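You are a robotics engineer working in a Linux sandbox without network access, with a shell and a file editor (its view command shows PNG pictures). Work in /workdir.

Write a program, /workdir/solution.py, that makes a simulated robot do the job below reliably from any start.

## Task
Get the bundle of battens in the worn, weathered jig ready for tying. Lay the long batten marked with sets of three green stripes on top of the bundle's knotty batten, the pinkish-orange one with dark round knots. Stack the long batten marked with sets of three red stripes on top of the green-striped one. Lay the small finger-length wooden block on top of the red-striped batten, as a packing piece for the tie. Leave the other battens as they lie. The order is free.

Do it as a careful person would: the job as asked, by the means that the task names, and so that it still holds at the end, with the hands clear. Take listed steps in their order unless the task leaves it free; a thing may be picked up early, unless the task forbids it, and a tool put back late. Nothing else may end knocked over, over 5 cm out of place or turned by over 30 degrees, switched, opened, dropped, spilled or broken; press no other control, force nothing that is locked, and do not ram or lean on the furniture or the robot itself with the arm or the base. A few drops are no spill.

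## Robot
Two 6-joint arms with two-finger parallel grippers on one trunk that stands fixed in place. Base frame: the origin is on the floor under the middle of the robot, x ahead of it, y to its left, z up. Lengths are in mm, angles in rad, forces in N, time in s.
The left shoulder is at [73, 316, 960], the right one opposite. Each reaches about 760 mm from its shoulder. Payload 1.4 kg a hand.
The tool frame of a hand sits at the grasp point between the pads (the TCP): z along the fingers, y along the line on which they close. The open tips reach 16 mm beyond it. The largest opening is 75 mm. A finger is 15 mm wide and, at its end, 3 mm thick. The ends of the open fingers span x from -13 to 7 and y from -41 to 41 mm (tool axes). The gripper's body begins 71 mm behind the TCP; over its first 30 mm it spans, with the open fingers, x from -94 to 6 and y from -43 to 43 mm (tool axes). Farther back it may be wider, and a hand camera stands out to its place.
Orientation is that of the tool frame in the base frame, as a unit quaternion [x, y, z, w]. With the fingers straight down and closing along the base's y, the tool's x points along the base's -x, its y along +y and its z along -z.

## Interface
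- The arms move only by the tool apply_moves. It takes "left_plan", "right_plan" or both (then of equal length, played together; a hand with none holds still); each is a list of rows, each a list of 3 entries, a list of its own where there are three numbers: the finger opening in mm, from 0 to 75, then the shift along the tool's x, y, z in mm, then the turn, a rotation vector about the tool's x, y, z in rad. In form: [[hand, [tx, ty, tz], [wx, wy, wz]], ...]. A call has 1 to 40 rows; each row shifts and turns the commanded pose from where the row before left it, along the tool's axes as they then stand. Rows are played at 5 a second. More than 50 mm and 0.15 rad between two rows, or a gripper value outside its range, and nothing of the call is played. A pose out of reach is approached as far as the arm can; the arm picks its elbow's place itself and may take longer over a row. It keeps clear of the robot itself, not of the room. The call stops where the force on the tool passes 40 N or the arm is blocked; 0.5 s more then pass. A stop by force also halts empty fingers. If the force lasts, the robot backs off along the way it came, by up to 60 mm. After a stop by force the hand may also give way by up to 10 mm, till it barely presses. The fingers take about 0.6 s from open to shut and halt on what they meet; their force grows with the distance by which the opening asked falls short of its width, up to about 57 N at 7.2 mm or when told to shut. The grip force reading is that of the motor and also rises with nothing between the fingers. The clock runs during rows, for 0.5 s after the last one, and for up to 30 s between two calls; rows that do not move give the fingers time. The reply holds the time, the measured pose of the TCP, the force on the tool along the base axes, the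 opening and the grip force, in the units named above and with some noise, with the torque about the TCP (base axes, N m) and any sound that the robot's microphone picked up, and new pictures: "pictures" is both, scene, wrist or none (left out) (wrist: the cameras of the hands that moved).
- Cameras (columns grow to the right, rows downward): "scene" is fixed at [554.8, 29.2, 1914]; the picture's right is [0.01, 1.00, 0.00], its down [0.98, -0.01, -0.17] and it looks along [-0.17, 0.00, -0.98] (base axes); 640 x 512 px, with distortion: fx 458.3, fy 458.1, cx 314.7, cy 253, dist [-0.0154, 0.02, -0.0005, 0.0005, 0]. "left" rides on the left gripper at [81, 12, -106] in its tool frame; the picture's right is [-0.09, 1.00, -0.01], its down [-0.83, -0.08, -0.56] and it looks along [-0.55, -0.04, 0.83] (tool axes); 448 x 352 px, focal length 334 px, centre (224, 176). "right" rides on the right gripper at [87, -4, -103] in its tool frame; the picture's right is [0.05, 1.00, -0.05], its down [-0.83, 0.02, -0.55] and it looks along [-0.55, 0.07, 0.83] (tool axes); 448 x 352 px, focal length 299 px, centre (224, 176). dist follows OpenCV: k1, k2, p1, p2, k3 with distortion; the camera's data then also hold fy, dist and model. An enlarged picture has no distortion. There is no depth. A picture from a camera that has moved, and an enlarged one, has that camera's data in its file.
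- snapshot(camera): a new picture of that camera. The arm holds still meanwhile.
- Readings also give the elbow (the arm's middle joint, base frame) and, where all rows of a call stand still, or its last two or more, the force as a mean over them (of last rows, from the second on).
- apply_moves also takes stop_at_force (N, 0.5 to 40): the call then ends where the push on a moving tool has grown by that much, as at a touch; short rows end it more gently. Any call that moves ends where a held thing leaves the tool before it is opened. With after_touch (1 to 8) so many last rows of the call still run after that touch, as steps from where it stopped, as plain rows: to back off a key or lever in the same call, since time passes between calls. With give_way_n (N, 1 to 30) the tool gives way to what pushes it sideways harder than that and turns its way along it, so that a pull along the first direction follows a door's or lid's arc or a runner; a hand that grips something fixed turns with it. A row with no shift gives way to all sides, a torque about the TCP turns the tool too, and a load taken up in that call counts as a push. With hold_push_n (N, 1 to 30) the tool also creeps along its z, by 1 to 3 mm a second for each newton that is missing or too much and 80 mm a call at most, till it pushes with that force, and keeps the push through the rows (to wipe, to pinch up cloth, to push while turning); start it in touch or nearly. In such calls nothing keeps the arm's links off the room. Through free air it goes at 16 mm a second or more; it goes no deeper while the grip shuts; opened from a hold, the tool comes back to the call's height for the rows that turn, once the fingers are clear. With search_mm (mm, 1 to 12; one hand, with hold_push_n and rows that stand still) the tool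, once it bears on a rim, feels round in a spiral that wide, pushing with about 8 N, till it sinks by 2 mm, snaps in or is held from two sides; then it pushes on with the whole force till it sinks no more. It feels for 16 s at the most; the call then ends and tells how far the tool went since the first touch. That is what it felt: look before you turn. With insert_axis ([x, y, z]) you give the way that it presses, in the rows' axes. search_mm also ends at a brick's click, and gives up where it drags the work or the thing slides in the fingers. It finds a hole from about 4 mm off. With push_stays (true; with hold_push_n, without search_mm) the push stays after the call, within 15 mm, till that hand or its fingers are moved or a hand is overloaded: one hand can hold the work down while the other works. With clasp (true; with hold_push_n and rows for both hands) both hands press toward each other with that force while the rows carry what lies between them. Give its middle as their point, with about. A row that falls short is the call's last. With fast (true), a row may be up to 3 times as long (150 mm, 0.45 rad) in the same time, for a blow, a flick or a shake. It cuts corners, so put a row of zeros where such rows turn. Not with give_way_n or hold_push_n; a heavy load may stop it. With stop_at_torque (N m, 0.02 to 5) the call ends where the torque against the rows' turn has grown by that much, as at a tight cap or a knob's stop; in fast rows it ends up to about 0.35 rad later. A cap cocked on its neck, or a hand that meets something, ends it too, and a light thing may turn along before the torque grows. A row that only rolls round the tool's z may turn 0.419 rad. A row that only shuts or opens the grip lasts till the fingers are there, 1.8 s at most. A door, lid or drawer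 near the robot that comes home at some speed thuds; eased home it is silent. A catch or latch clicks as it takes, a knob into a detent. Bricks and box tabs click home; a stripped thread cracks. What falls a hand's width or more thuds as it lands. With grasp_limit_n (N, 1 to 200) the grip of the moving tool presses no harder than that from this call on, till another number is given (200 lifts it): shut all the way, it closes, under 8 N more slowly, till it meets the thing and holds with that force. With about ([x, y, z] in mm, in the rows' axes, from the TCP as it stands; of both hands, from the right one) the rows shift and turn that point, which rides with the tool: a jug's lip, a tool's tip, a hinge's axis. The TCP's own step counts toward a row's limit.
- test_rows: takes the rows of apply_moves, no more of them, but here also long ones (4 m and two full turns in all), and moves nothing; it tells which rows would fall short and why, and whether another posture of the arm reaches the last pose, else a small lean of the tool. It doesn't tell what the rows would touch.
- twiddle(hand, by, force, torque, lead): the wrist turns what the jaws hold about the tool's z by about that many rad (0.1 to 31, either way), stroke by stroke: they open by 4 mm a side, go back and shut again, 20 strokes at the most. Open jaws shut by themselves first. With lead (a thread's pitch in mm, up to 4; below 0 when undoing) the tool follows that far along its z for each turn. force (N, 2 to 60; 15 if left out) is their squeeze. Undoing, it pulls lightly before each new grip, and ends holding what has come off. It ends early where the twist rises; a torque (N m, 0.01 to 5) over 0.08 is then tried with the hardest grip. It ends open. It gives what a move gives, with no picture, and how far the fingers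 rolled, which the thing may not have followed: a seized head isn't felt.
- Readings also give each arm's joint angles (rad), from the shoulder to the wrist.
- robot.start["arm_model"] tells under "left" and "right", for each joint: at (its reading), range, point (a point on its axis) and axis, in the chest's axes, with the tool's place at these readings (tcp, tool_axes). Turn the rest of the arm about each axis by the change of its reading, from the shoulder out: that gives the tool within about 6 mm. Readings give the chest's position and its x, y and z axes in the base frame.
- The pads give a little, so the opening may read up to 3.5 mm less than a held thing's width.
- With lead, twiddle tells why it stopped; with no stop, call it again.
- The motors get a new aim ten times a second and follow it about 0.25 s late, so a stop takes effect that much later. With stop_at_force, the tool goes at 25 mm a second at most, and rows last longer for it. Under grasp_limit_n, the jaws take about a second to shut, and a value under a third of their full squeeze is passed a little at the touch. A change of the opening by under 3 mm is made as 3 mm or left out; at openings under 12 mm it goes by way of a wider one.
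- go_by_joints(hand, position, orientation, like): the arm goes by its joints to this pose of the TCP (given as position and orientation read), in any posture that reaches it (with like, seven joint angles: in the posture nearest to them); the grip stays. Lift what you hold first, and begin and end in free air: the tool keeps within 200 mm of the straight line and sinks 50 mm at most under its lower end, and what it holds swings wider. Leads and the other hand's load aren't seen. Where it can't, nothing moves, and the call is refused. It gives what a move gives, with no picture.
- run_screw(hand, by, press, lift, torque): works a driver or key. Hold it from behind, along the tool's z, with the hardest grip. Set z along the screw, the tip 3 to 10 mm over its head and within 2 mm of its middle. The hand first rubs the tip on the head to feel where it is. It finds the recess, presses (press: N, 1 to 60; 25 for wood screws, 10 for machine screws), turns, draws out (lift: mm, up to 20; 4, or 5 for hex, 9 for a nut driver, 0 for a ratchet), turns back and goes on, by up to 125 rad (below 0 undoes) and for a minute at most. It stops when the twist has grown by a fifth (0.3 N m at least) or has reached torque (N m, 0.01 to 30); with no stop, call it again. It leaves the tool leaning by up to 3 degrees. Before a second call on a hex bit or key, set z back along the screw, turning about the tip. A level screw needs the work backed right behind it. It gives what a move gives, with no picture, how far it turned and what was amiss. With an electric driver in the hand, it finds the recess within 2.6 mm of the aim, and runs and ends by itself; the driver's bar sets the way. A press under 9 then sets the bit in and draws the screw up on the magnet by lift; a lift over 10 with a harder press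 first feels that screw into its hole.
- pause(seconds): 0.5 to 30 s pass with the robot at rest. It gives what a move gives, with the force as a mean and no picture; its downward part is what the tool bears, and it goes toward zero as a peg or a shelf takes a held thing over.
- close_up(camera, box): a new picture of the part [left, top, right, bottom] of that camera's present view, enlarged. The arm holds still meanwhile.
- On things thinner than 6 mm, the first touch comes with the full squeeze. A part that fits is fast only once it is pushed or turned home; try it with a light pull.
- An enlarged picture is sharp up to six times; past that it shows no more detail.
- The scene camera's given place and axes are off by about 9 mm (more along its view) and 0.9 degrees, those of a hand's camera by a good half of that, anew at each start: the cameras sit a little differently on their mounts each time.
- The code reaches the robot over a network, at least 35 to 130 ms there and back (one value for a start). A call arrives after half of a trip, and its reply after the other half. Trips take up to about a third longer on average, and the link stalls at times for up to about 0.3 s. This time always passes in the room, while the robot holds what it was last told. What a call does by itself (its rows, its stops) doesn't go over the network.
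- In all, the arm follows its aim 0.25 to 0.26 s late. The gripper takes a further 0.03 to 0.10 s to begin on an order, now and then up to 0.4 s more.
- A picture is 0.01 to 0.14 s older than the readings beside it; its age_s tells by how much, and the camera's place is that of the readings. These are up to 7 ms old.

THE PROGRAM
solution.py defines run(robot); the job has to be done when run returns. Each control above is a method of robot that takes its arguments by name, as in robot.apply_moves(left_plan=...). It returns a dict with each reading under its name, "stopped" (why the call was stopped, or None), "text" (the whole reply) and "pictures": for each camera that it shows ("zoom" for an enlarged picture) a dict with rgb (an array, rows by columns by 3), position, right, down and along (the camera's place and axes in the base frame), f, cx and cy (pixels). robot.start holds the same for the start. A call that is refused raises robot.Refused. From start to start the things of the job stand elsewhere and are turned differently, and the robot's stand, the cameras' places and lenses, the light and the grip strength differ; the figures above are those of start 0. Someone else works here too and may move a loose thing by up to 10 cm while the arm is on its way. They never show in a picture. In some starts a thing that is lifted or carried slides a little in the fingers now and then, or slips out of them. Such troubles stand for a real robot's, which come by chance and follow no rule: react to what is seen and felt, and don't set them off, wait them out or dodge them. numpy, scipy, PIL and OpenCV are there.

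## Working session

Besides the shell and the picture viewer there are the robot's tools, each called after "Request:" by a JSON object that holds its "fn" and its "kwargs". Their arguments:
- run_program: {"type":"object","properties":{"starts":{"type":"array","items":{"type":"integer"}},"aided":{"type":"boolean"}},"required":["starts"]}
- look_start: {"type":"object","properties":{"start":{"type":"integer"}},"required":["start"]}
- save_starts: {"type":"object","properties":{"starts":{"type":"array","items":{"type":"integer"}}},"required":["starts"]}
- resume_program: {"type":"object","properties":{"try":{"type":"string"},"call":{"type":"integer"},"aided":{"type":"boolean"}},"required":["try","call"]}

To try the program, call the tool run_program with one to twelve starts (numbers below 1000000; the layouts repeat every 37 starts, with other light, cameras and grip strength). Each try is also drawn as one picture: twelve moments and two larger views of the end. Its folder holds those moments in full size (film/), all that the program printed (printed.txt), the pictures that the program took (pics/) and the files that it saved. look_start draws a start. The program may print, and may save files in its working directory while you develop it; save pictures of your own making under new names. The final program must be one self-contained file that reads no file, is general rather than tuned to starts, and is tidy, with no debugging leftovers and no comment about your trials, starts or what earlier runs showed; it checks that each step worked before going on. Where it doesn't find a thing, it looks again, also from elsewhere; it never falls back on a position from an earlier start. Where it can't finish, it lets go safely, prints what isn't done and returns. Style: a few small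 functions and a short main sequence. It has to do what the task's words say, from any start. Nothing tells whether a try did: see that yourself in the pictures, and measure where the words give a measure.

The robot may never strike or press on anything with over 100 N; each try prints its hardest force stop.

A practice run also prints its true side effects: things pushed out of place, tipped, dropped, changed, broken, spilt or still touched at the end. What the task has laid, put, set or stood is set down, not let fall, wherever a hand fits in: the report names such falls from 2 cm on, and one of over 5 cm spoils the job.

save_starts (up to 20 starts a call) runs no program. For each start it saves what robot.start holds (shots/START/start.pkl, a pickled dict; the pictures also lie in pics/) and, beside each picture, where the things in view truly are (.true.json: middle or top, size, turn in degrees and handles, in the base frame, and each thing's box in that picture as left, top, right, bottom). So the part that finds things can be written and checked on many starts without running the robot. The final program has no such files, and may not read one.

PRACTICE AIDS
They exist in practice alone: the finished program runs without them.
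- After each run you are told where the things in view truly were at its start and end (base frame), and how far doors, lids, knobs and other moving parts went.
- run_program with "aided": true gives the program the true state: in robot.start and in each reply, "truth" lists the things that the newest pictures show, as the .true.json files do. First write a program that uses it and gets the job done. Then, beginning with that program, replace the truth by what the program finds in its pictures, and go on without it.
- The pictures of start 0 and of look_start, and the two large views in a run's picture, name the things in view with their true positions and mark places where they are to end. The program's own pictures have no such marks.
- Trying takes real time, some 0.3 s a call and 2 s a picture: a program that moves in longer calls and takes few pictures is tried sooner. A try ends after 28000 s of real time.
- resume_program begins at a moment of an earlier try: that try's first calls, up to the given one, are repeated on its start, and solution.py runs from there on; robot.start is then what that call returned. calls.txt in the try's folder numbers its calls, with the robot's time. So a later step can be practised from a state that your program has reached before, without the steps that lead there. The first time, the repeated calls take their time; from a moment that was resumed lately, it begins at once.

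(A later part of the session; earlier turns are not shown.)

View /workdir/pics/o.png

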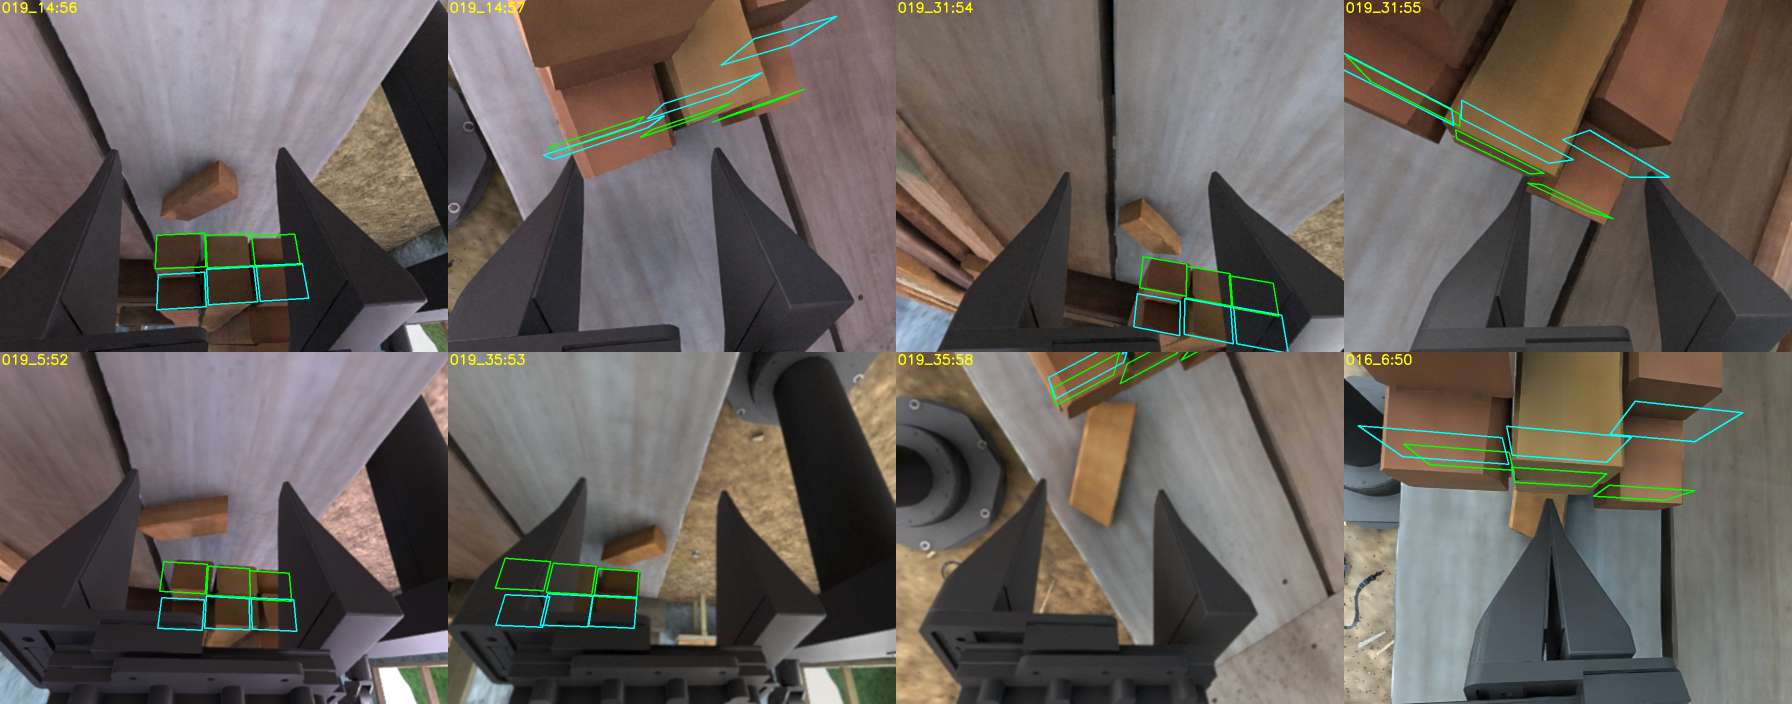

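```bash
cd /workdir && cat src/a_head.py src/b_arm.py
```

```text
"""Stack the green- and the red-striped batten on the knotty one, and lay the block on top.

Each hand measures with its own camera what it is about to touch, so the errors of its readings cancel.
A line is a pair of points on the middle of a batten's top, one as each hand (left, right) measures it.
"""
import contextlib
import itertools

import cv2
import numpy as np
from scipy import ndimage, optimize
from scipy.spatial.transform import Rotation

AHEAD, LEFT, UP = np.eye(3)
WIDTH, THICK, BLOCK_LENGTH = 32.0, 22.0, 84.0  # battens and block have the same section
STRIPE_PITCH, SET_SPACING, SET_TO_END = 15.6, 525.0, 145.0  # stripe to stripe, set to set, on to the bundle's end
BATTEN_WEIGHT = 5.0
GRIP_DEPTH = 15.0  # fingertips below the top of what they hold
PITCH = -15.0  # of the hands at work, camera down
TIP, WRIST = np.array([[0.0, 0.0, 16.0], [-44.0, 0.0, -200.0]])  # in the tool frame
AXES = "right", "down", "along"
STIFFNESS = np.array([80, 80, np.inf, 80, 10, 10, 10]) * 1e3  # of the joints, N mm / rad
TRIM_LIMIT = np.array([10, 10, 15, 0.025, 0.025, 0.025])
TRAVEL_HEIGHT = 995.0  # about the highest that the fingertips get while pointing down
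PINCH_OPENING = 62.0
RETREAT = 90.0  # how far the fingers go in and out along themselves
ATTEMPTS = 6


class Failed(Exception):
    """A step did not work."""


def unit(vector):
    return vector / np.linalg.norm(vector)


def turned(vector, degrees):
    return Rotation.from_euler("z", degrees, degrees=True).apply(vector)


def nudged(pose, change):
    """A pose (point, rotation) after a shift and a turn, given as six numbers."""
    return pose[0] + change[:3], Rotation.from_rotvec(change[3:]) * pose[1]


def between(start, end, count):
    """Points and rotations from one pose to another in so many steps, with the wrist going straight."""
    turns = start[1] * Rotation.from_rotvec(np.linspace(0, (start[1].inv() * end[1]).as_rotvec(), count + 1))
    wrists = np.linspace(*(point + turn.apply(WRIST) for point, turn in (start, end)), count + 1)
    return wrists - turns.apply(WRIST), turns


def axes_of(line):
    """Level directions of a line: along it to the robot's right, and across it away from the robot."""
    along = unit((line[1] - line[0]) * [1, 1, 0])
    return along, np.cross(UP, along)


def tool_frame(heading, lean=0.0, pitch=0.0):
    """Fingers down with the camera toward heading, then leant sideways and pitched (camera up), in degrees."""
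    upright = Rotation.from_matrix(np.c_[heading, np.cross(heading, UP), -UP])
    return upright * Rotation.from_euler("XY", [lean, pitch], degrees=True)


# ---------------------------------------------------------------- arms

class Hand:
    """One arm. Its poses are those of the fingertips: (point, rotation)."""

    def __init__(self, robot, side):
        self.robot, self.side = robot, side
        self.outward = LEFT if side == "left" else -LEFT
        self.model = {key: np.array(value) for key, value in robot.start["arm_model"][side].items()}
        self.offsets = np.zeros(7)  # true joint angles beyond the readings
        self.lens = np.zeros(3)  # true place of the camera beyond the given one, tool axes
        self.opening = 75.0
        self.read(robot.start)
        self.resync()

    def read(self, reply):
        tcp = np.array(reply[f"{self.side}_position"])
        turn = Rotation.from_quat(reply[f"{self.side}_orientation"])
        self.reading, self.gap = (tcp, turn), reply[f"{self.side}_opening"]
        self.jacobian = self.forward(np.array(reply[f"{self.side}_joint angles"]))[2]
        tcp, self.turn = nudged(self.reading, self.jacobian @ self.offsets)
        self.tip = tcp + self.turn.apply(TIP)

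    def resync(self):
        """Go on from where the arm is read to be."""
        self.commanded, self.goal = self.reading, (self.tip, self.turn)
        self.relax()

    def relax(self):
        self.load = 0.0  # weight that the commands allow for
        self.trim = np.zeros(6)  # shift and turn that cancel the tracking error

    def holds(self):
        return self.opening == 0 and self.gap > THICK / 2

    def forward(self, joints):
        """TCP, orientation and Jacobian at these joint angles."""
        turn, shift, axes, points = np.eye(3), np.array(self.robot.start["chest position"]), [], []
        for axis, point, angle in zip(self.model["axis"], self.model["point"], joints - self.model["at"]):
            axes.append(turn @ axis)
            points.append(turn @ point + shift)
            turn = turn @ cv2.Rodrigues(axis * angle)[0]
            shift = points[-1] - turn @ point
        tcp = turn @ self.model["tcp"] + shift
        return tcp, Rotation.from_matrix(turn @ self.model["tool_axes"].T), np.c_[np.cross(axes, tcp - points), axes].T

    def command_for(self, point, turn):
        """The TCP pose to command so that the sagging arm comes to this pose; None if out of reach."""
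        point, turn = nudged((point, turn), self.trim)
        tcp = point - turn.apply(TIP)
        margin = np.array([0.05, 0.05, 0, 0.25, 0.02, 0.05, 0.04])
        low, high = self.model["range"].T + self.offsets
        joints = np.array([0, 0.6, 0, 1.5, 1, 1.57, 0])
        for _ in range(25):
            got, got_turn, jacobian = self.forward(joints)
            error = np.r_[tcp - got, 200 * (turn * got_turn.inv()).as_rotvec()]
            if np.linalg.norm(error) < 0.5:
                return self.forward(joints - self.offsets + jacobian[2] * self.load / STIFFNESS)[:2]
            jacobian[3:] *= 200
            step = jacobian.T @ np.linalg.solve(jacobian @ jacobian.T + 30 * np.eye(6), error)
            joints += step / max(1, 2 * np.abs(step).max())
            joints = np.clip(joints, low + margin, high - margin)
        return None

    def rows_to(self, command, count):
        """Rows that lead to a TCP pose, which becomes the commanded one."""
        points, turns = between(self.commanded, command, count)
        self.commanded = command
        spin = (turns[0].inv() * turns[1]).as_rotvec()
        return [[self.opening, step.tolist(), spin.tolist()] for step in turns[:-1].inv().apply(np.diff(points, axis=0))]

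    def shoot(self):
        """A new picture of this hand's camera, with the readings that go with it."""
        picture = self.robot.snapshot(camera=self.side)["pictures"][self.side]
        return dict(picture, reading=self.reading, jacobian=self.jacobian)

    def view(self, shot=None):
        """That picture or a new one, with the camera's place corrected."""
        shot = shot or self.shoot()
        tcp, turn = nudged(shot["reading"], shot["jacobian"] @ self.offsets)
        fix = turn * shot["reading"][1].inv()
        position = tcp + fix.apply(shot["position"] - shot["reading"][0]) + turn.apply(self.lens)
        return dict(shot, position=position, **{axis: fix.apply(shot[axis]) for axis in AXES})


def move(goals, opening=None, speed=40.0):
    """Move hands together in straight lines to their goals {hand: pose}, at speed mm a row."""
    commands = {hand: hand.command_for(*pose) for hand, pose in goals.items()}
    if None in commands.values():
        raise Failed("a place is out of reach")
    count = max(np.linalg.norm(tcp - hand.commanded[0]) + 280 * (turn * hand.commanded[1].inv()).magnitude()
                for hand, (tcp, turn) in commands.items()) // speed + 1
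    plans = {}
    for hand, command in commands.items():
        hand.goal, hand.opening = goals[hand], hand.opening if opening is None else float(opening)
        rest = [[hand.opening, [0, 0, 0], [0, 0, 0]]]
        plans[f"{hand.side}_plan"] = hand.rows_to(command, min(int(count), 39)) + rest
    reply = hand.robot.apply_moves(**plans)
    print(*[l for l in reply["text"].splitlines() if not l.startswith(("time_s", "left_", "right_", "chest", "stops so")) and "joints allow" not in l], end="")  # DBG
    for hand in goals:
        hand.read(reply)
    missed = max(np.linalg.norm(hand.tip - hand.goal[0]) for hand in goals)
    if reply["stopped"] or "short by" in reply["text"] and missed > 20:
        for hand in goals:
            hand.resync()
        raise Failed(f"a move was stopped: {reply['stopped'] or 'it fell short'}")


def shift(hands, offset=0.0, **how):
    """Move hands by an offset from their last goals."""
    move({hand: (hand.goal[0] + offset, hand.goal[1]) for hand in hands}, **how)


def settle(hands, tolerance):
    """Trim the commands until the readings are at the goals; the way that the fingers close counts most."""
    for _ in range(5):
        errors = np.array([np.r_[h.goal[0] - h.tip, (h.goal[1] * h.turn.inv()).as_rotvec()] for h in hands])
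        if np.linalg.norm(hands[0].turn.inv().apply(errors[:, :3]) * [0.3, 1, 0.5], axis=1).max() < tolerance:
            return
        if sum(hand.holds() for hand in hands) == 2:  # hands on one batten can only roll it, together
            errors[:, 3:] = errors[:, 3:].mean(0) * LEFT
        for hand, error in zip(hands, errors):
            hand.trim = np.clip(hand.trim + 0.7 * error, -TRIM_LIMIT, TRIM_LIMIT)
        shift(hands, speed=2)
    if max(np.linalg.norm(hand.goal[0] - hand.tip) for hand in hands) > 10:
        raise Failed("a hand is held up")


def lean_for(hands, points, along, pitch=PITCH):
    """How far the hands have to lean out to get to points on or over a batten, with some reach to spare."""
    for lean in range(0, 60, 2):
        turn = tool_frame(along, lean, pitch)
        spares = 8 * np.cross(UP, along) + 8 * UP, turn.apply(20 * UP)
        if all(hand.command_for(point + spare, turn) for spare in spares for hand, point in zip(hands, points)):
            return lean
    raise Failed("a place is out of reach")


def reach(hands, points, along, lean=None, pitch=PITCH, **how):
    """Bring the fingertips to points on or over a batten."""
    turn = tool_frame(along, lean_for(hands, points, along, pitch) if lean is None else lean, pitch)
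    move({hand: (point, turn) for hand, point in zip(hands, points)}, **how)


def rise(hand, height=TRAVEL_HEIGHT):
    """Draw a hand back along its fingers and then up, as far as it gets toward this height."""
    for way in (-RETREAT * hand.turn.apply(UP), 250 * UP):
        for point in np.linspace(hand.goal[0] + way, hand.goal[0], 25, endpoint=False):
            if point[2] < height and hand.command_for(point, hand.goal[1]):
                move({hand: (point, hand.goal[1])})
                break


def stand_by(hands, ahead=330, aside=350):
    move({hand: (ahead * AHEAD + aside * hand.outward + TRAVEL_HEIGHT * UP, tool_frame(-AHEAD)) for hand in hands})


def park(hands):
    """Take the hands up and aside, out of the scene camera's view of the work."""
    for hand in hands:
        hand.relax()
        rise(hand)
    stand_by(hands)
    stand_by(hands, 170, 520)
    for hand in hands:
        if np.linalg.norm(hand.tip - hand.goal[0]) > 8:
            print('resync', hand.side, hand.tip - hand.goal[0])  # DBG
            hand.resync()


def check_hold(hands):
    if not all(hand.holds() for hand in hands):
        raise Failed("the fingers do not hold it")


def grip(hands):
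    shift(hands, opening=0)
    check_hold(hands)


def set_down(hands):
    """Lower what the hands hold by the last millimetres, until they press lightly, and open them."""
    for hand in hands:
        hand.load = -1.0
    shift(hands, -7 * UP, speed=4)
    shift(hands, opening=min(max(hand.gap for hand in hands) + 14, 75))
    for hand in hands:
        hand.relax()


def let_go(hands):
    """After a mishap: lower whatever is still held until it rests on something, and open the hands."""
    holding = sinking = [hand for hand in hands if hand.holds()]
    with contextlib.suppress(Failed):
        while sinking:
            heights = {hand: hand.tip[2] for hand in sinking}
            shift(sinking, -20 * UP, speed=5)
            sinking = [hand for hand in sinking if hand.tip[2] < heights[hand] - 8]
    if holding:
        shift(holding, opening=60)
```

```bash
cd /workdir && cat src/e_block.py src/f_main.py
```

```text
# ---------------------------------------------------------------- block

class Jig:
    """The bundle as the right hand measures it. Local axes: along, across and up from the bench under its end."""

    BOXES = np.array([[[-900, -17, 60], [-1, 83, 104]], [[-900, -17, 104], [-10, 17, 148]]])  # bundle, new layers

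    def __init__(self, knotty):
        self.along, self.across = axes_of(knotty)
        self.axes = np.array([self.along, self.across, UP])
        self.origin = knotty[1] + SET_TO_END * self.along - self.BOXES[0, 1, 2] * UP
        self.aloft = self.at([110, 20, 180]), tool_frame(-self.across, 0, PITCH)  # from here it can turn either way

    def at(self, local):
        return self.origin + local @ self.axes

    def local(self, points):
        return (points - self.origin) @ self.axes.T

    def clearance(self, points):
        local = self.local(points)
        return min(np.linalg.norm(local - local.clip(low, high), axis=-1).min() for low, high in self.BOXES)

    def hides(self, points, eye):
        """Whether the bundle is in the way from the eye to each of the points, or nearly."""
        eye, rays = self.local(eye), (points - eye) @ self.axes.T
        crossings = np.sort((self.BOXES + [[-5], [5]] - eye) / (rays[..., None, None, :] + 1e-9), axis=-2)
        return (crossings[..., 0, :].max(-1) < crossings[..., 1, :].min(-1)).any(-1)


def find_block(view, jig):
    """Middle on the bench, direction and length of the sharpest wood-coloured patch that may be (part of) the block."""
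    us, vs = np.arange(-240, 560.0), np.arange(-170, 340.0)
    grid = np.stack(np.broadcast_arrays(us, vs[:, None], 0), -1)
    faces = []
    for level in (0, THICK):  # the block fills its footprint on the level of both its bottom and its top
        colours = np.logaddexp(top_view(view, jig.origin + level * UP, jig.along, us, vs), 3.5)
        wood = colours[..., 0] - colours[..., 2]
        faces.append(np.where(jig.hides(jig.at(grid) + level * UP, view["position"]), np.median(wood), wood))
    wood = cv2.GaussianBlur(np.minimum(*faces), (0, 0), 2)
    slope = np.hypot(*np.gradient(wood))
    best, found = 4.0, None
    for level in np.arange(0.1, wood.max(), 0.04):
        for outline in cv2.findContours(np.uint8(wood > level), cv2.RETR_EXTERNAL, cv2.CHAIN_APPROX_NONE)[0]:
            (column, row), size, angle = cv2.minAreaRect(outline)
            score = np.percentile(slope[outline[:, 0, 1], outline[:, 0, 0]], 25) * 2 * sum(size)
            if score > best and 18 < min(size) < WIDTH + 12 and max(size) < BLOCK_LENGTH + 14 and vs[0] + row > -68:
                direction = turned(jig.along, angle + 90 * (size[1] > size[0]))
                best, found = score, (jig.at([us[0] + column, vs[0] + row, 0]), direction, max(size))
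    return found


def gripper_points(opening):
    """Points on the outside of the fingers, the body and the camera, in tool axes from the fingertips."""
    points = []
    for back in range(0, 200, 6):
        side = opening / 2 + np.interp(back, [0, 20, 66], [3, 5, 22]) if back < 84 else 43
        rear = np.interp(back, [0, 50, 70], [-5, -55, -94])
        points += itertools.product(np.linspace(rear, 6, 10), (-side, side), [-back])
        if back >= 84:
            points += itertools.product((rear, 105 if back >= 120 else 6), (-25, 0, 25), [-back])
    return np.array(points)


def within_reach(hand, point, turn):
    """The point, drawn toward the robot until the hand gets there; None if it never does."""
    points = (point - nearer * AHEAD for nearer in range(0, 240, 10))
    return next((point for point in points if hand.command_for(point + 3 * AHEAD, turn)), None)


def choose_way(hand, jig, options, opening, room, cargo=np.zeros((1, 3)), onward=np.zeros((0, 3))):
    """Of options (cost, point, turn), the best that is within reach and has this much room beside the bundle.

    Gives its turn and its way, or None. The way leads along the bundle, in along the fingers to the point, and onward.
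    """
    body, ranked = gripper_points(opening), []
    for cost, point, turn in options:
        shape = np.r_[turn.apply(body), cargo]
        clearance = jig.clearance(point + shape)
        if clearance > room and jig.local(point + shape)[:, 2].min() + onward[:, 2].min(initial=0) > -4:
            ranked.append((cost + max(16 - clearance, 0) / 3, point, turn, shape, clearance))
    for c, point, turn, shape, clearance in sorted(ranked, key=lambda option: option[0]):
        back = point - 45 * turn.apply(UP)
        if not all(hand.command_for(stop + 3 * AHEAD, turn) for stop in (point, back)):
            continue
        for run_in in range(0, 200, 40):
            way = [within_reach(hand, stop, turn) for stop in (back + run_in * jig.along, back, point, *point + onward)]
            if any(stop is None for stop in way):
                break
            swing = [tip + (tilt * turn.inv()).apply(shape) for tip, tilt in zip(*between(jig.aloft, (way[0], turn), 12))]
            slide = np.linspace(way[:-1], way[1:], 8)[..., None, :] + shape
            if jig.clearance(np.array(swing)) > 20 and jig.clearance(slide) > room:
                print(f'way{opening}', round(c, 1), round(clearance), run_in, jig.local(point).round(), 'hlp', (Rotation.from_matrix(jig.axes) * turn * Rotation.from_euler('x', np.pi)).as_euler('ZXY', degrees=True).round() * [1, 1, -1], 'low', jig.local(np.array(swing))[..., 2].min().round())  # DBG
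                return turn, way
    return None


def follow(hand, turn, way, **how):
    for point in way:
        move({hand: (point, turn)}, **how)


def withdraw(hand, jig, way=()):
    """Take the hand back this way, or else up, to its place over the free bench."""
    if way:
        follow(hand, hand.goal[1], way[1::-1])
    else:
        rise(hand, jig.aloft[0][2])
    move({hand: jig.aloft})


def inspect_block(hand, jig, near):
    """The block as seen from close above, or from beyond the bundle's end if it lies by or under that."""
    for _ in range(3):
        u, v, _ = jig.local(near)
        tucked = u < 70 and v < 160
        options = []
        for skew, lean, pitch in itertools.product((0, -20, 45), (0, 10, 20), (-20, -32, -45)):
            turn = tool_frame(turned(jig.along if tucked else -jig.across, skew), lean, pitch)
            point = jig.at([72, v, 40]) if tucked else near + THICK * UP + turn.apply([25, 0, -70])
            options.append(((abs(skew) + lean - pitch) / 5, point, turn))
        turn, way = first_found([choose_way(hand, jig, options, 75, 8)], "the block's place")
        follow(hand, turn, way, opening=75)
        found = find_block(hand.view(), jig)
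        print('block', *(found and (jig.local(found[0])[:2], np.degrees(np.arctan2(*(jig.axes @ found[1])[1::-1])).round(), round(found[2])) or ()))  # DBG
        withdraw(hand, jig, way)
        if found is None or np.linalg.norm(found[0] - near) < 30 and found[2] > 45:
            return found
        near = found[0]
    return None


def locate_block(hand, jig):
    """Inspect whatever looks like the block from afar, then the places under the bundle."""
    park([hand])
    sightings = (find_block(view, jig) for view in search_views(hand, jig.at([150, 90, 0]), 300))
    guesses = itertools.chain((found[0] for found in sightings if found), jig.at([[-40, 0, 0], [-40, 70, 0]]))
    for guess in guesses:
        move({hand: jig.aloft})
        found = inspect_block(hand, jig, guess)
        if found:
            return found
    raise Failed("the block is not to be seen")


def plan_grasp(hand, jig, middle, direction):
    """The way to grip the block across its middle, or None."""
    point = middle + (THICK - GRIP_DEPTH) * UP
    options = [(abs(skew) / 20 + abs(lean) / 10 + abs(pitch - PITCH) / 25, point,
                tool_frame(turned(sense * direction, skew), lean, pitch))
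               for sense, skew, lean, pitch in itertools.product((1, -1), (0, -15, 15), (0, -10, 10), (-40, -28, -15, 0, 15))]
    outline = itertools.product(np.linspace(-0.5, 0.5, 8) * BLOCK_LENGTH, (-WIDTH / 2, WIDTH / 2), (0, GRIP_DEPTH))
    return choose_way(hand, jig, options, 58, 9, np.array(list(outline)) @ [direction, np.cross(UP, direction), UP])


def plan_pinch(hand, jig, middle, direction, length):
    """The way to take the block by an end, however askew, and pull it to the free bench, or None."""
    options = []
    for end, bite, sense, skew, lean, pitch in itertools.product(
            (1, -1), (16, 20, 26, 34), (1, -1), range(-30, 31, 10), range(-20, 21, 10), (-45, -30, -15, 0, 20, 34, 40)):
        options.append(((4 - bite / 10) ** 2 + (skew / 20) ** 2 + (lean / 15) ** 2,
                        middle + end * (length / 2 - bite) * direction + THICK / 2 * UP,
                        tool_frame(turned(sense * direction, skew), lean, pitch)))
    u, v, _ = jig.local(middle)
    pull = np.array([[max(30 - u, 0), 0, 7], [110 - u, 30 - v, 7]]) @ jig.axes
    return choose_way(hand, jig, options, PINCH_OPENING, 2, onward=pull)


def plan_rake(hand, jig, middle, direction, length):
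    """The way to drop the shut fingers behind the block and sweep it toward the bundle's end, or None."""
    cosine, sine = np.abs(jig.axes[:2] @ direction) + 1e-6
    options = []
    for offset, heading, lean, pitch in itertools.product(
            np.linspace(-1, 1, 5) * (length / 2 - 14), range(-195, 16, 15), range(-60, 61, 15), range(-45, 46, 15)):
        rear_end = length / 2 + offset * np.sign(direction @ jig.along)
        behind = min((WIDTH / 2 + 9) / sine, (rear_end + 9) / cosine)
        options.append(((offset / 20) ** 2 + (lean / 50) ** 2 + (pitch / 60) ** 2,
                        middle + offset * direction - behind * jig.along + THICK * UP,
                        tool_frame(turned(jig.along, heading), lean, pitch)))
    return choose_way(hand, jig, options, 0, 2, onward=np.outer([0, 100], jig.along) - 10 * UP)


def draw_out(hand, jig, block):
    """Pull or rake the block toward the free bench; gives where it should then lie."""
    pinch = plan_pinch(hand, jig, *block)
    turn, way = pinch or first_found([plan_rake(hand, jig, *block)], "a way to the block")
    follow(hand, turn, way[:2], opening=PINCH_OPENING if pinch else 0)
    settle([hand], 1.5)
    hand.view()  # DBG
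    follow(hand, turn, way[2:3], speed=6)
    settle([hand], 2)
    hand.view()  # DBG
    if pinch:
        grip([hand])
    follow(hand, turn, way[3:], speed=10)
    hand.view()  # DBG
    if pinch:
        set_down([hand])
    withdraw(hand, jig)
    return block[0] + (way[-1] - way[2]) * [1, 1, 0]


def free_block(hand, jig):
    """Find the block, draw it out for as long as it cannot be gripped, and give the way to grip it."""
    block = locate_block(hand, jig)
    for _ in range(ATTEMPTS):
        grasp = plan_grasp(hand, jig, *block[:2])
        if grasp:
            return grasp
        block = inspect_block(hand, jig, draw_out(hand, jig, block)) or locate_block(hand, jig)
    raise Failed("the block does not come free")


def take_block(hand, jig, turn, way):
    """Go to the block, look that it is still there, grip it and lift it."""
    follow(hand, turn, way[:2], opening=75)
    found = find_block(hand.view(), jig)
    error = (found[0] - way[2]) * [1, 1, 0] if found else np.inf
    print('relook', error, found and found[2])  # DBG
    if np.linalg.norm(error) > 20:
        raise Failed("the block is no longer where it was")
    follow(hand, turn, [way[2] + error - 30 * turn.apply(UP)], opening=58)
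    settle([hand], 2)
    follow(hand, turn, [way[2] + error], speed=8)
    settle([hand], 2)
    grip([hand])
    print('gap', hand.gap)  # DBG
    withdraw(hand, jig, way)


def lay_block(hands, jig, red):
    """Fetch the block and lay it lengthwise over the red stripes, which it is then seen to cover."""
    hand, along = hands[1], axes_of(red)[0]
    park(hands[:1])
    turn, way = free_block(hand, jig)
    take_block(hand, jig, turn, way)
    x, _, z = turn.inv().apply(UP)
    pitch = np.degrees(np.arctan2(x, -z))
    for height, speed, tolerance in ((22, 25, 2), (7, 4, 0.9)):
        reach([hand], [red[1] + (THICK - GRIP_DEPTH + height) * UP], along, pitch=pitch, speed=speed)
        settle([hand], tolerance)
        check_hold([hand])
    hand.view()  # DBG
    set_down([hand])
    shift([hand], -40 * hand.turn.apply(UP), speed=10)
    hover([hand], red[1:], along, 60)
    if find_stripes(hand.view(), "red", red[1], along, 100) is not None:
        raise Failed("the block does not lie on the red-striped batten")


def persist(step, hands, *details):
    """Do a step; after a mishap let go safely and begin it anew."""
    for attempts_left in reversed(range(ATTEMPTS)):
        try:
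            return step(hands, *details)
        except (Failed, hands[0].robot.Refused) as mishap:
            print(f"{step.__name__}: {mishap}")
            with contextlib.suppress(Failed):
                let_go(hands)
            if not attempts_left:
                raise Failed(mishap) from None


def run(robot):
    hands = Hand(robot, "left"), Hand(robot, "right")
    knotty = persist(survey, hands)
    level = knotty[:, 2].mean()
    green = persist(lay_batten, hands, "green", knotty, level + THICK)
    red = persist(lay_batten, hands, "red", green, level - THICK)
    persist(lay_block, hands, Jig(knotty), red)
    park(hands)
```

```bash
cd /workdir && cat src/c_see.py src/d_batten.py; cat src/z_dev.py build.sh lg.sh tb2.py sub.py
```

```text
# ---------------------------------------------------------------- pictures

def project(view, points):
    """Pixels (column, row) of points in the base frame."""
    offset = points - view["position"]
    depth = np.maximum(offset @ view["along"], 1.0)
    plane = np.stack([offset @ view["right"], offset @ view["down"]], -1) / depth[..., None]
    radius2 = np.minimum((plane ** 2).sum(-1, keepdims=True), 2.0)
    k1, k2 = view.get("dist", (0, 0))[:2]
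    return view["f"] * plane * (1 + k1 * radius2 + k2 * radius2 ** 2) + [view["cx"], view["cy"]]


def top_view(view, origin, along, us, vs):
    """Log colours of the level plane through origin: columns at us along, rows at vs across."""
    points = origin + us[None, :, None] * along + vs[:, None, None] * np.cross(UP, along)
    colours = np.log(view["rgb"].astype(np.float32) + 8)
    return cv2.remap(colours, project(view, points).astype(np.float32), None, cv2.INTER_LINEAR)


def paint(colours, colour):
    """How far each pixel tends to green or to red."""
    return (colours[..., 1] - colours[..., 0]) * (1 if colour == "green" else -1)


def find_stripes(view, colour, near, along, span):
    """Where a set of three stripes shows on the level of near, within span of it; None if none does."""
    u, v = np.meshgrid(np.arange(-30, 31, 2), np.arange(-8, 9, 2)) / np.array(STRIPE_PITCH)
    pattern = np.float32(sum(np.exp(-((u - k) / 0.25) ** 2 - (v / 0.75) ** 4) for k in (-1, 0, 1)))
    pattern -= pattern.mean()
    best, spot = 0.78, None
    for scale in 1.08 ** np.arange(-6, 8):
        steps = np.arange(-span - 30, span + 31, 2 * scale)
        plane = paint(top_view(view, near, along, steps, steps), colour)
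        likeness = cv2.matchTemplate(plane, pattern, cv2.TM_CCOEFF_NORMED)
        strength = cv2.matchTemplate(plane, pattern / (pattern ** 2).sum(), cv2.TM_CCORR)
        _, score, _, (column, row) = cv2.minMaxLoc(likeness * (strength > 0.15))
        if score > best:
            best, spot = score, near + steps[column + 15] * along + steps[row + 4] * np.cross(UP, along)
    return spot


def range_stripes(view, colour, spot, along):
    """The true middle of the set that shows at spot: its distance follows from the stripes' spacing."""
    us = np.arange(-34, 34.1, 0.25)
    for _ in range(3):
        profile = paint(top_view(view, spot, along, us, np.arange(-8, 9.0)), colour).mean(0)
        above = np.maximum(profile - np.percentile(profile, [10, 95]).mean(), 0)
        labels, count = ndimage.label(above)
        stripes = np.argsort(ndimage.sum(above, labels, range(1, count + 1)))[-3:] + 1
        middles = np.sort([np.average(us, weights=above * (labels == k)) for k in stripes])
        if len(middles) < 3 or not 0.7 < (middles[2] - middles[1]) / (middles[1] - middles[0]) < 1.4:
            return None
        ray = spot + (middles[0] + middles[2]) / 2 * along - view["position"]
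        spot = view["position"] + ray * 2 * STRIPE_PITCH / (middles[2] - middles[0])
    return spot


def find_edges(view, near, along, span):
    """Middle and direction of the batten whose two top edges run past near, within span to the side."""
    vs = np.arange(-span - WIDTH / 2, span + WIDTH / 2 + 0.1, 0.5)
    apart, fits = int(2 * WIDTH) - 2, []
    for angle in np.arange(-9, 9.1, 0.5):
        direction = turned(along, angle)
        profile = top_view(view, near, direction, np.arange(-110, 25, 2.0), vs).mean(1)
        edge = np.sqrt(np.linalg.norm(ndimage.gaussian_filter1d(profile, 1, axis=0, order=1), axis=1))
        pair = ndimage.gaussian_filter1d(edge[apart:] + edge[:-apart], 1.5)
        fits.append((pair.max(), near + vs[pair.argmax() + apart // 2] * np.cross(UP, direction), direction))
    return max(fits, key=lambda fit: fit[0])[1:]


def find_knot(view, near, along):
    """The clearest dark round knot on bright wood, on the level of near and within a bundle's width of it."""
    us, vs = np.arange(-330, 100, 2.0), np.arange(-90, 91, 2.0)
    plane = cv2.GaussianBlur(top_view(view, near, along, us, vs), (0, 0), 1)
    plain = ndimage.median_filter(plane, (1, 31, 1))
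    dark = (plain - plane).mean(-1)
    u, v = np.meshgrid(np.arange(-30, 31, 2), np.arange(-12, 13, 2))
    likeness = cv2.matchTemplate(dark, np.float32(np.exp(-(u / 10) ** 2 - (v / 6) ** 2)), cv2.TM_CCOEFF_NORMED)
    red = plain[..., 0]
    likeness *= ((dark > 0.12) & (red > np.percentile(red, 90) - 0.3))[6:-6, 15:-15]
    _, score, _, (column, row) = cv2.minMaxLoc(likeness)
    return near + us[column + 15] * along + vs[row + 6] * np.cross(UP, along) if score > 0.87 else None


def find_fingertip(backdrop, guess):
    """Pixel of the end of the dark finger that rises into the bright backdrop near the guess."""
    column, row = np.meshgrid(np.arange(-40, 41), np.arange(-40, 41)) / np.array(4.0)
    finger = cv2.GaussianBlur(np.float32((row < 0) | (np.abs(column) > 2 + 0.5 * row)), (0, 0), 3)
    patch = cv2.resize(cv2.getRectSubPix(backdrop, (81, 81), tuple(guess)), None, fx=4, fy=4)
    corner = cv2.minMaxLoc(cv2.matchTemplate(np.log(patch + 8), finger, cv2.TM_CCOEFF_NORMED))[3]
    return guess + (np.array(corner) + 40.5) / 4 - 40.5


def scene_view(robot, near, span):
    """The scene camera's enlarged picture of the surroundings of a point."""
    scene = robot.start["pictures"]["scene"]
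    corners = project(scene, near + span * np.array([[1, 1, 0], [1, -1, 0], [-1, 1, 0], [-1, -1, 0]]))
    size = np.array(scene["rgb"].shape[1::-1])
    low = np.clip(corners.min(0), 0, size - 120)
    box = np.r_[low, np.clip(corners.max(0), low + 120, size)]
    return robot.close_up(camera="scene", box=box.astype(int).tolist())["pictures"]["zoom"]


def search_views(hand, near, span):
    """Pictures of an area: the scene camera's, then the hand's from one place after another."""
    yield scene_view(hand.robot, near, span)
    for (ahead, pitch), aside in itertools.product(((380, -5), (520, -20)), (0, -0.6, 0.6)):
        pose = np.array([ahead, near[1] + aside * span, TRAVEL_HEIGHT]), tool_frame(-AHEAD, 0, pitch)
        if hand.command_for(*pose):
            move({hand: pose})
            yield hand.view()


def first_found(finds, what):
    """The first of the finds that is not None."""
    for found in finds:
        if found is not None:
            return found
    raise Failed(f"{what} is not to be seen")


# ---------------------------------------------------------------- battens

def hover(hands, points, along, height, pitch=PITCH):
    """Hold open hands over points of a batten, set back so that their cameras see them."""
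    offset = height * (UP + np.tan(np.radians(30 - pitch)) * along)
    reach(hands, [point + offset for point in points], along, pitch=pitch, opening=75)


def search_batten(hands, colour, level):
    """A rough line through the two sets of stripes that are nearest to the hands."""
    park(hands)
    line, near = [], np.array([500.0, 400.0, level])
    for hand in hands:
        views = search_views(hand, near, SET_SPACING / 2)
        line.append(first_found((find_stripes(view, colour, near, -LEFT, SET_SPACING / 2) for view in views),
                                f"the {colour}-striped batten"))
        near = line[0] - SET_SPACING * LEFT
    stand_by(hands)
    return np.array(line)


def sight_stripes(hand, colour, near, along):
    """The batten's top at the stripes, its direction and the picture; from here, or else from elsewhere."""
    for aside in (None, 0, 50, -50):
        if aside is not None:
            hover([hand], [near + 40 * along + aside * np.cross(UP, along)], along, 100)
        shot = hand.shoot()
        view = hand.view(shot)
        spot = find_stripes(view, colour, near, along, 130)
        spot = None if spot is None else range_stripes(view, colour, spot, along)
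        if spot is not None:
            return *find_edges(view, spot, along, 3), shot
    raise Failed(f"the {hand.side} hand does not see the {colour} stripes")


def measure_batten(hands, colour, line, heights):
    """The line through a batten's stripes, looked at from these heights in turn."""
    for height in heights:
        along, _ = axes_of(line)
        hover(hands, line, along, height)
        line = np.array([sight_stripes(hand, colour, point, along)[0] for hand, point in zip(hands, line)])
    return line


def calibrate_cameras(hands, line):
    """Correct each camera's place by its own fingertips, which show dark against the bundle."""
    along, across = axes_of(line)
    backdrops = []
    for aside in (-75, -50, 20, 45):
        hover(hands, line + aside * across - 50 * along, along, 50)
        views = [hand.view() for hand in hands]
        backdrops.append([view["rgb"][..., 0] for view in views])
    for hand, view, backdrop in zip(hands, views, np.max(backdrops, 0).astype(np.float32)):
        tips = hand.tip + hand.turn.apply([[5, -39.5, 0], [5, 39.5, 0]])
        seen = [find_fingertip(backdrop, guess) for guess in project(view, tips)]
        fit = optimize.least_squares(lambda offset: np.ravel(project(view, tips - offset) - seen), np.zeros(3))
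        print('cal', hand.side, hand.turn.inv().apply(fit.x), fit.fun)  # DBG
        if np.abs(fit.fun).max() < 4:
            hand.lens += hand.turn.inv().apply(fit.x)


def outer_stripes(view, pixels):
    """Where the outer stripes of a level set lie, if they show at these two pixels."""
    rays = np.c_[(pixels - [view["cx"], view["cy"]]) / view["f"], [1, 1]] @ [view[axis] for axis in AXES]
    rays /= -rays[:, 2:]
    return view["position"] + rays * 2 * STRIPE_PITCH / np.linalg.norm(rays[1] - rays[0])


def calibrate_wrists(hands, line):
    """Find the wrists' offsets with which all views of the green batten agree on where it lies."""
    along, _ = axes_of(line)
    sightings = {hand: [] for hand in hands}
    for pitch, height in itertools.product((-PITCH, PITCH), (100, 45)):
        hover(hands, line, along, height, pitch)
        for hand, point in zip(hands, line):
            spot, direction, shot = sight_stripes(hand, "green", point, along)
            sightings[hand].append((shot, project(hand.view(shot), spot + np.outer([-1, 1], STRIPE_PITCH * direction))))

    def misfit(offsets):
        hands[0].offsets[4:], hands[1].offsets[4:] = np.split(offsets, 2)
        ends = np.array([[outer_stripes(hand.view(shot), pixels) for shot, pixels in sightings[hand]] for hand in hands])
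        middles = ends.mean((1, 2))
        skews = np.diff(ends, axis=2) @ axes_of(middles)[1]
        return np.r_[np.ravel(ends.mean(2) - middles[:, None]), 2 * skews.ravel(), 20 * offsets]

    offsets = optimize.least_squares(misfit, np.zeros(6), loss="soft_l1").x
    print('twist', np.degrees(offsets), np.abs(misfit(offsets)).max().round(1), misfit(offsets).std().round(1))  # DBG
    if misfit(offsets).std() > 3:
        misfit(np.zeros(6))
        raise Failed("the views of the green-striped batten do not agree")


def knot_search(hand, point, along):
    """What the hand finds of knots from one place over the bundle after another."""
    for back, aside in itertools.product((-60, 40, 200), (-45, 0, 45)):
        hover([hand], [point + back * along + aside * np.cross(UP, along)], along, 80)
        yield find_knot(hand.view(), point + back * along - THICK * UP, along)


def find_knotty(hands, green):
    """The line of the knotty batten beside the green one's."""
    along, across = axes_of(green)
    knots = np.array([first_found(knot_search(hand, point, along), "a knot") for hand, point in zip(hands, green)])
    print('knots', (knots - green) @ np.c_[along, across])  # DBG
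    line = green + np.outer((knots - green) @ across, across) - THICK * UP
    for span in (14, 5):
        hover(hands, line, along, 42)
        line = np.array([find_edges(hand.view(), point, along, span)[0] for hand, point in zip(hands, line)])
        print('knotty', line.ravel())  # DBG
    return line


def take_batten(hands, line):
    """Slide the fingers down on both sides of a batten, no wider open than it needs, and grip."""
    along, _ = axes_of(line)
    middles = line - THICK / 2 * UP
    lean = lean_for(hands, middles, along)
    pointing = tool_frame(along, lean, PITCH).apply(UP)
    sine, cosine = np.sin(np.radians(lean)), np.cos(np.radians(lean))
    reach(hands, middles - (THICK + WIDTH / 2 * sine) * pointing, along, lean, speed=15,
          opening=WIDTH * cosine + THICK * sine + 12)
    settle(hands, 1.5)
    reach(hands, middles + (GRIP_DEPTH - THICK / 2 + max(lean - 18, 0) / 2) * pointing, along, lean, speed=8)
    settle(hands, 2.0)
    grip(hands)


def carry_batten(hands, target):
    """Lift the held batten, carry it over the target line and set it down there."""
    along, _ = axes_of(target)
    start = np.array([hand.tip for hand in hands])
    rest = target + (THICK - GRIP_DEPTH) * UP
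    lengthwise = (rest - start) @ along
    rest -= np.outer(lengthwise - lengthwise.mean(), along)
    lift = max((rest - start)[:, 2].mean(), 0) + 18
    for hand, load in zip(hands, (BATTEN_WEIGHT, 0.0)):  # the left hand holds the middle
        hand.relax()
        hand.load = load
    for points, speed, tolerance in ((start + lift * UP, 10, 4), (rest + 18 * UP, 12, 2), (rest + 7 * UP, 4, 0.9)):
        reach(hands, points, along, speed=speed)
        settle(hands, tolerance)
        check_hold(hands)
    print('twist lean', np.degrees((hands[0].turn.inv() * hands[1].turn).as_rotvec()))  # DBG
    set_down(hands)
    shift(hands, -35 * hands[0].turn.apply(UP), speed=10)


def survey(hands):
    """Calibrate the hands and give the line of the knotty batten."""
    green = measure_batten(hands, "green", search_batten(hands, "green", TRAVEL_HEIGHT - 100), (95,))
    calibrate_cameras(hands, green)
    calibrate_wrists(hands, measure_batten(hands, "green", green, (60,)))
    return find_knotty(hands, measure_batten(hands, "green", green, (70, 45)))


def lay_batten(hands, colour, target, level):
    """Find a batten at about this level and lay it on the target line until it is seen to lie there.

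    One that the hands must lean far out for does not sit square in them, so it is first laid nearer.
    """
    _, across = axes_of(target)
    line = measure_batten(hands, colour, search_batten(hands, colour, level), (100, 45))
    aim = target.copy()
    for _ in range(ATTEMPTS):
        aside, above = ((line - target - THICK * UP) @ np.c_[across, UP]).T
        print('error', colour, aside, above)  # DBG
        if np.abs(aside).max() < 3 and np.abs(above).max() < 9:
            return line
        if np.abs(aside).max() < 10:
            aim -= np.outer(aside / 2, across)
        far_out = aside.max() > 160 and lean_for(hands, line, axes_of(line)[0]) > 18
        take_batten(hands, line)
        print('gaps', [hand.gap for hand in hands], far_out)  # DBG
        place = target + 143 * across + np.outer(above, UP) if far_out else aim
        carry_batten(hands, place)
        line = measure_batten(hands, colour, place + THICK * UP, (45,))
    raise Failed(f"the {colour}-striped batten does not lie in its place")


# ---- development harness
import pickle, traceback
np.set_printoptions(precision=1, suppress=True, linewidth=200)
_run = run; _move = move; _view = Hand.view; VIEWS = []; _scene = scene_view
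_shoot = Hand.shoot
def _v(self):
    v = _shoot(self); VIEWS.append(dict(self.view(v), side=self.side, tip=self.tip, turn=self.turn.as_quat(), gap=self.gap)); print('view', len(VIEWS) - 1, self.side); return v
Hand.shoot = _v
def scene_view(*a):
    v = _scene(*a); VIEWS.append(dict(v, side='scene')); print('view', len(VIEWS) - 1, 'scene'); return v
def move(goals, **k):
    import sys
    f = sys._getframe(1); names = []
    while f and f.f_code.co_name != 'run': names.append(f.f_code.co_name); f = f.f_back
    try: _move(goals, **k)
    finally:
        print('  mv', '<'.join(names[:3]), *[f"| {h.side[0]} {goals[h][0].round()} e{h.tip - goals[h][0]} r{np.degrees((h.turn * goals[h][1].inv()).as_rotvec())} t{h.trim[:3].round()} ln{np.degrees(np.arcsin(goals[h][1].as_matrix()[2, 1])):.0f} g{h.gap}" for h in goals])
def run(robot):
    import io, contextlib
    out = io.StringIO()
    try:
        with contextlib.redirect_stdout(out): _run(robot)
    except Exception: out.write(traceback.format_exc()); print('EXC', traceback.format_exc()[-100:])
    open('log.txt', 'w').write(out.getvalue()); pickle.dump(VIEWS, open('views.pkl', 'wb'))
#!/bin/bash
cd /workdir
if [ "$1" = final ]; then cat src/[a-y]_*.py | grep -v '# DBG' > solution.py; else cat src/*.py > solution.py; fi
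python -c "import solution" && wc -l solution.py
#!/bin/bash
# lg.sh RUN [starts]: short log
r=$1; shift
ds="$@"; [ -z "$ds" ] && ds=$(ls -d runs/${r}_start* | sed 's/.*start//' | sort -n)
for s in $ds; do echo "== $s: $(sed 's/  mv .*//' runs/${r}_start$s/log.txt | grep -vE "^(${X:-cal|twist|knot}| |$)" | awk '/^view/{v=$2;next}{printf "%s:%s; ", v, substr($0,1,170)}' | tr -s ' ' | sed 's/error //g; s/ False//g')" | cut -c1-${N:-700}; done
import pickle,numpy as np,solution as S,time,sys
from t_lean import thing,hands
from multiprocessing import Pool
import io,contextlib
class Stop(Exception): pass
def stop(*a,**k): raise Stop
S.follow=stop
def one(s):
    b,bu=thing(s,'short'); k,ku=thing(s,'knot'); h=hands(s)[1]
    top=k+11*S.UP
    jig=S.Jig(np.array([top-13*ku,top+512*ku])); l=jig.local(b); t=time.time(); o=io.StringIO(); m=jig.at(l*[1,1,0])
    with contextlib.redirect_stdout(io.StringIO()):
        try: S.inspect_block(h,jig,m)
        except Stop: pass
        except S.Failed: o.write('NOVIEW ')
        g=S.plan_grasp(h,jig,m,bu)
        bad=[a for a in range(0,180,15) if not S.plan_grasp(h,jig,jig.at([100,30,0]),S.turned(ku,a))]
        if bad: o.write(f'clearing {bad} ')
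        if not h.command_for(*jig.aloft): o.write('NOHUB ')
        L=[]
        for p in (-40,-15,15):
            try: L.append(S.lean_for([h],[jig.at([-145,0,177])],ku,p))
            except S.Failed: L.append(99)
        if 0: o.write(f'lean {L} ')
    with contextlib.redirect_stdout(o):
        if not g:
            try: S.draw_out(h,jig,(m,bu,80))
            except Stop: pass
            except S.Failed: print('FAIL')
    return f"{s} {l.round()} x{b[0]:.0f} {o.getvalue().strip()} {time.time()-t:.0f}s" if o.getvalue() else ''
if __name__=='__main__':
    print('\n'.join(' '.join(x.split()) for x in Pool(2).map(one,range(37)) if x))
def sub(f,a,b):
    f='/workdir/src/'+f; s=open(f).read(); assert s.count(a)==1,(f,a,s.count(a)); open(f,'w').write(s.replace(a,b))
def setdef(f,name,text):
    "replace top-level def name by text (may hold several defs, or be empty)"
    import re
    f='/workdir/src/'+f; s=open(f).read(); a=s.index(f'def {name}(');  b=s.index('\n\n\n',a)+3
    open(f,'w').write(s[:a]+(text.strip('\n')+'\n\n\n' if text else '')+s[b:])
```

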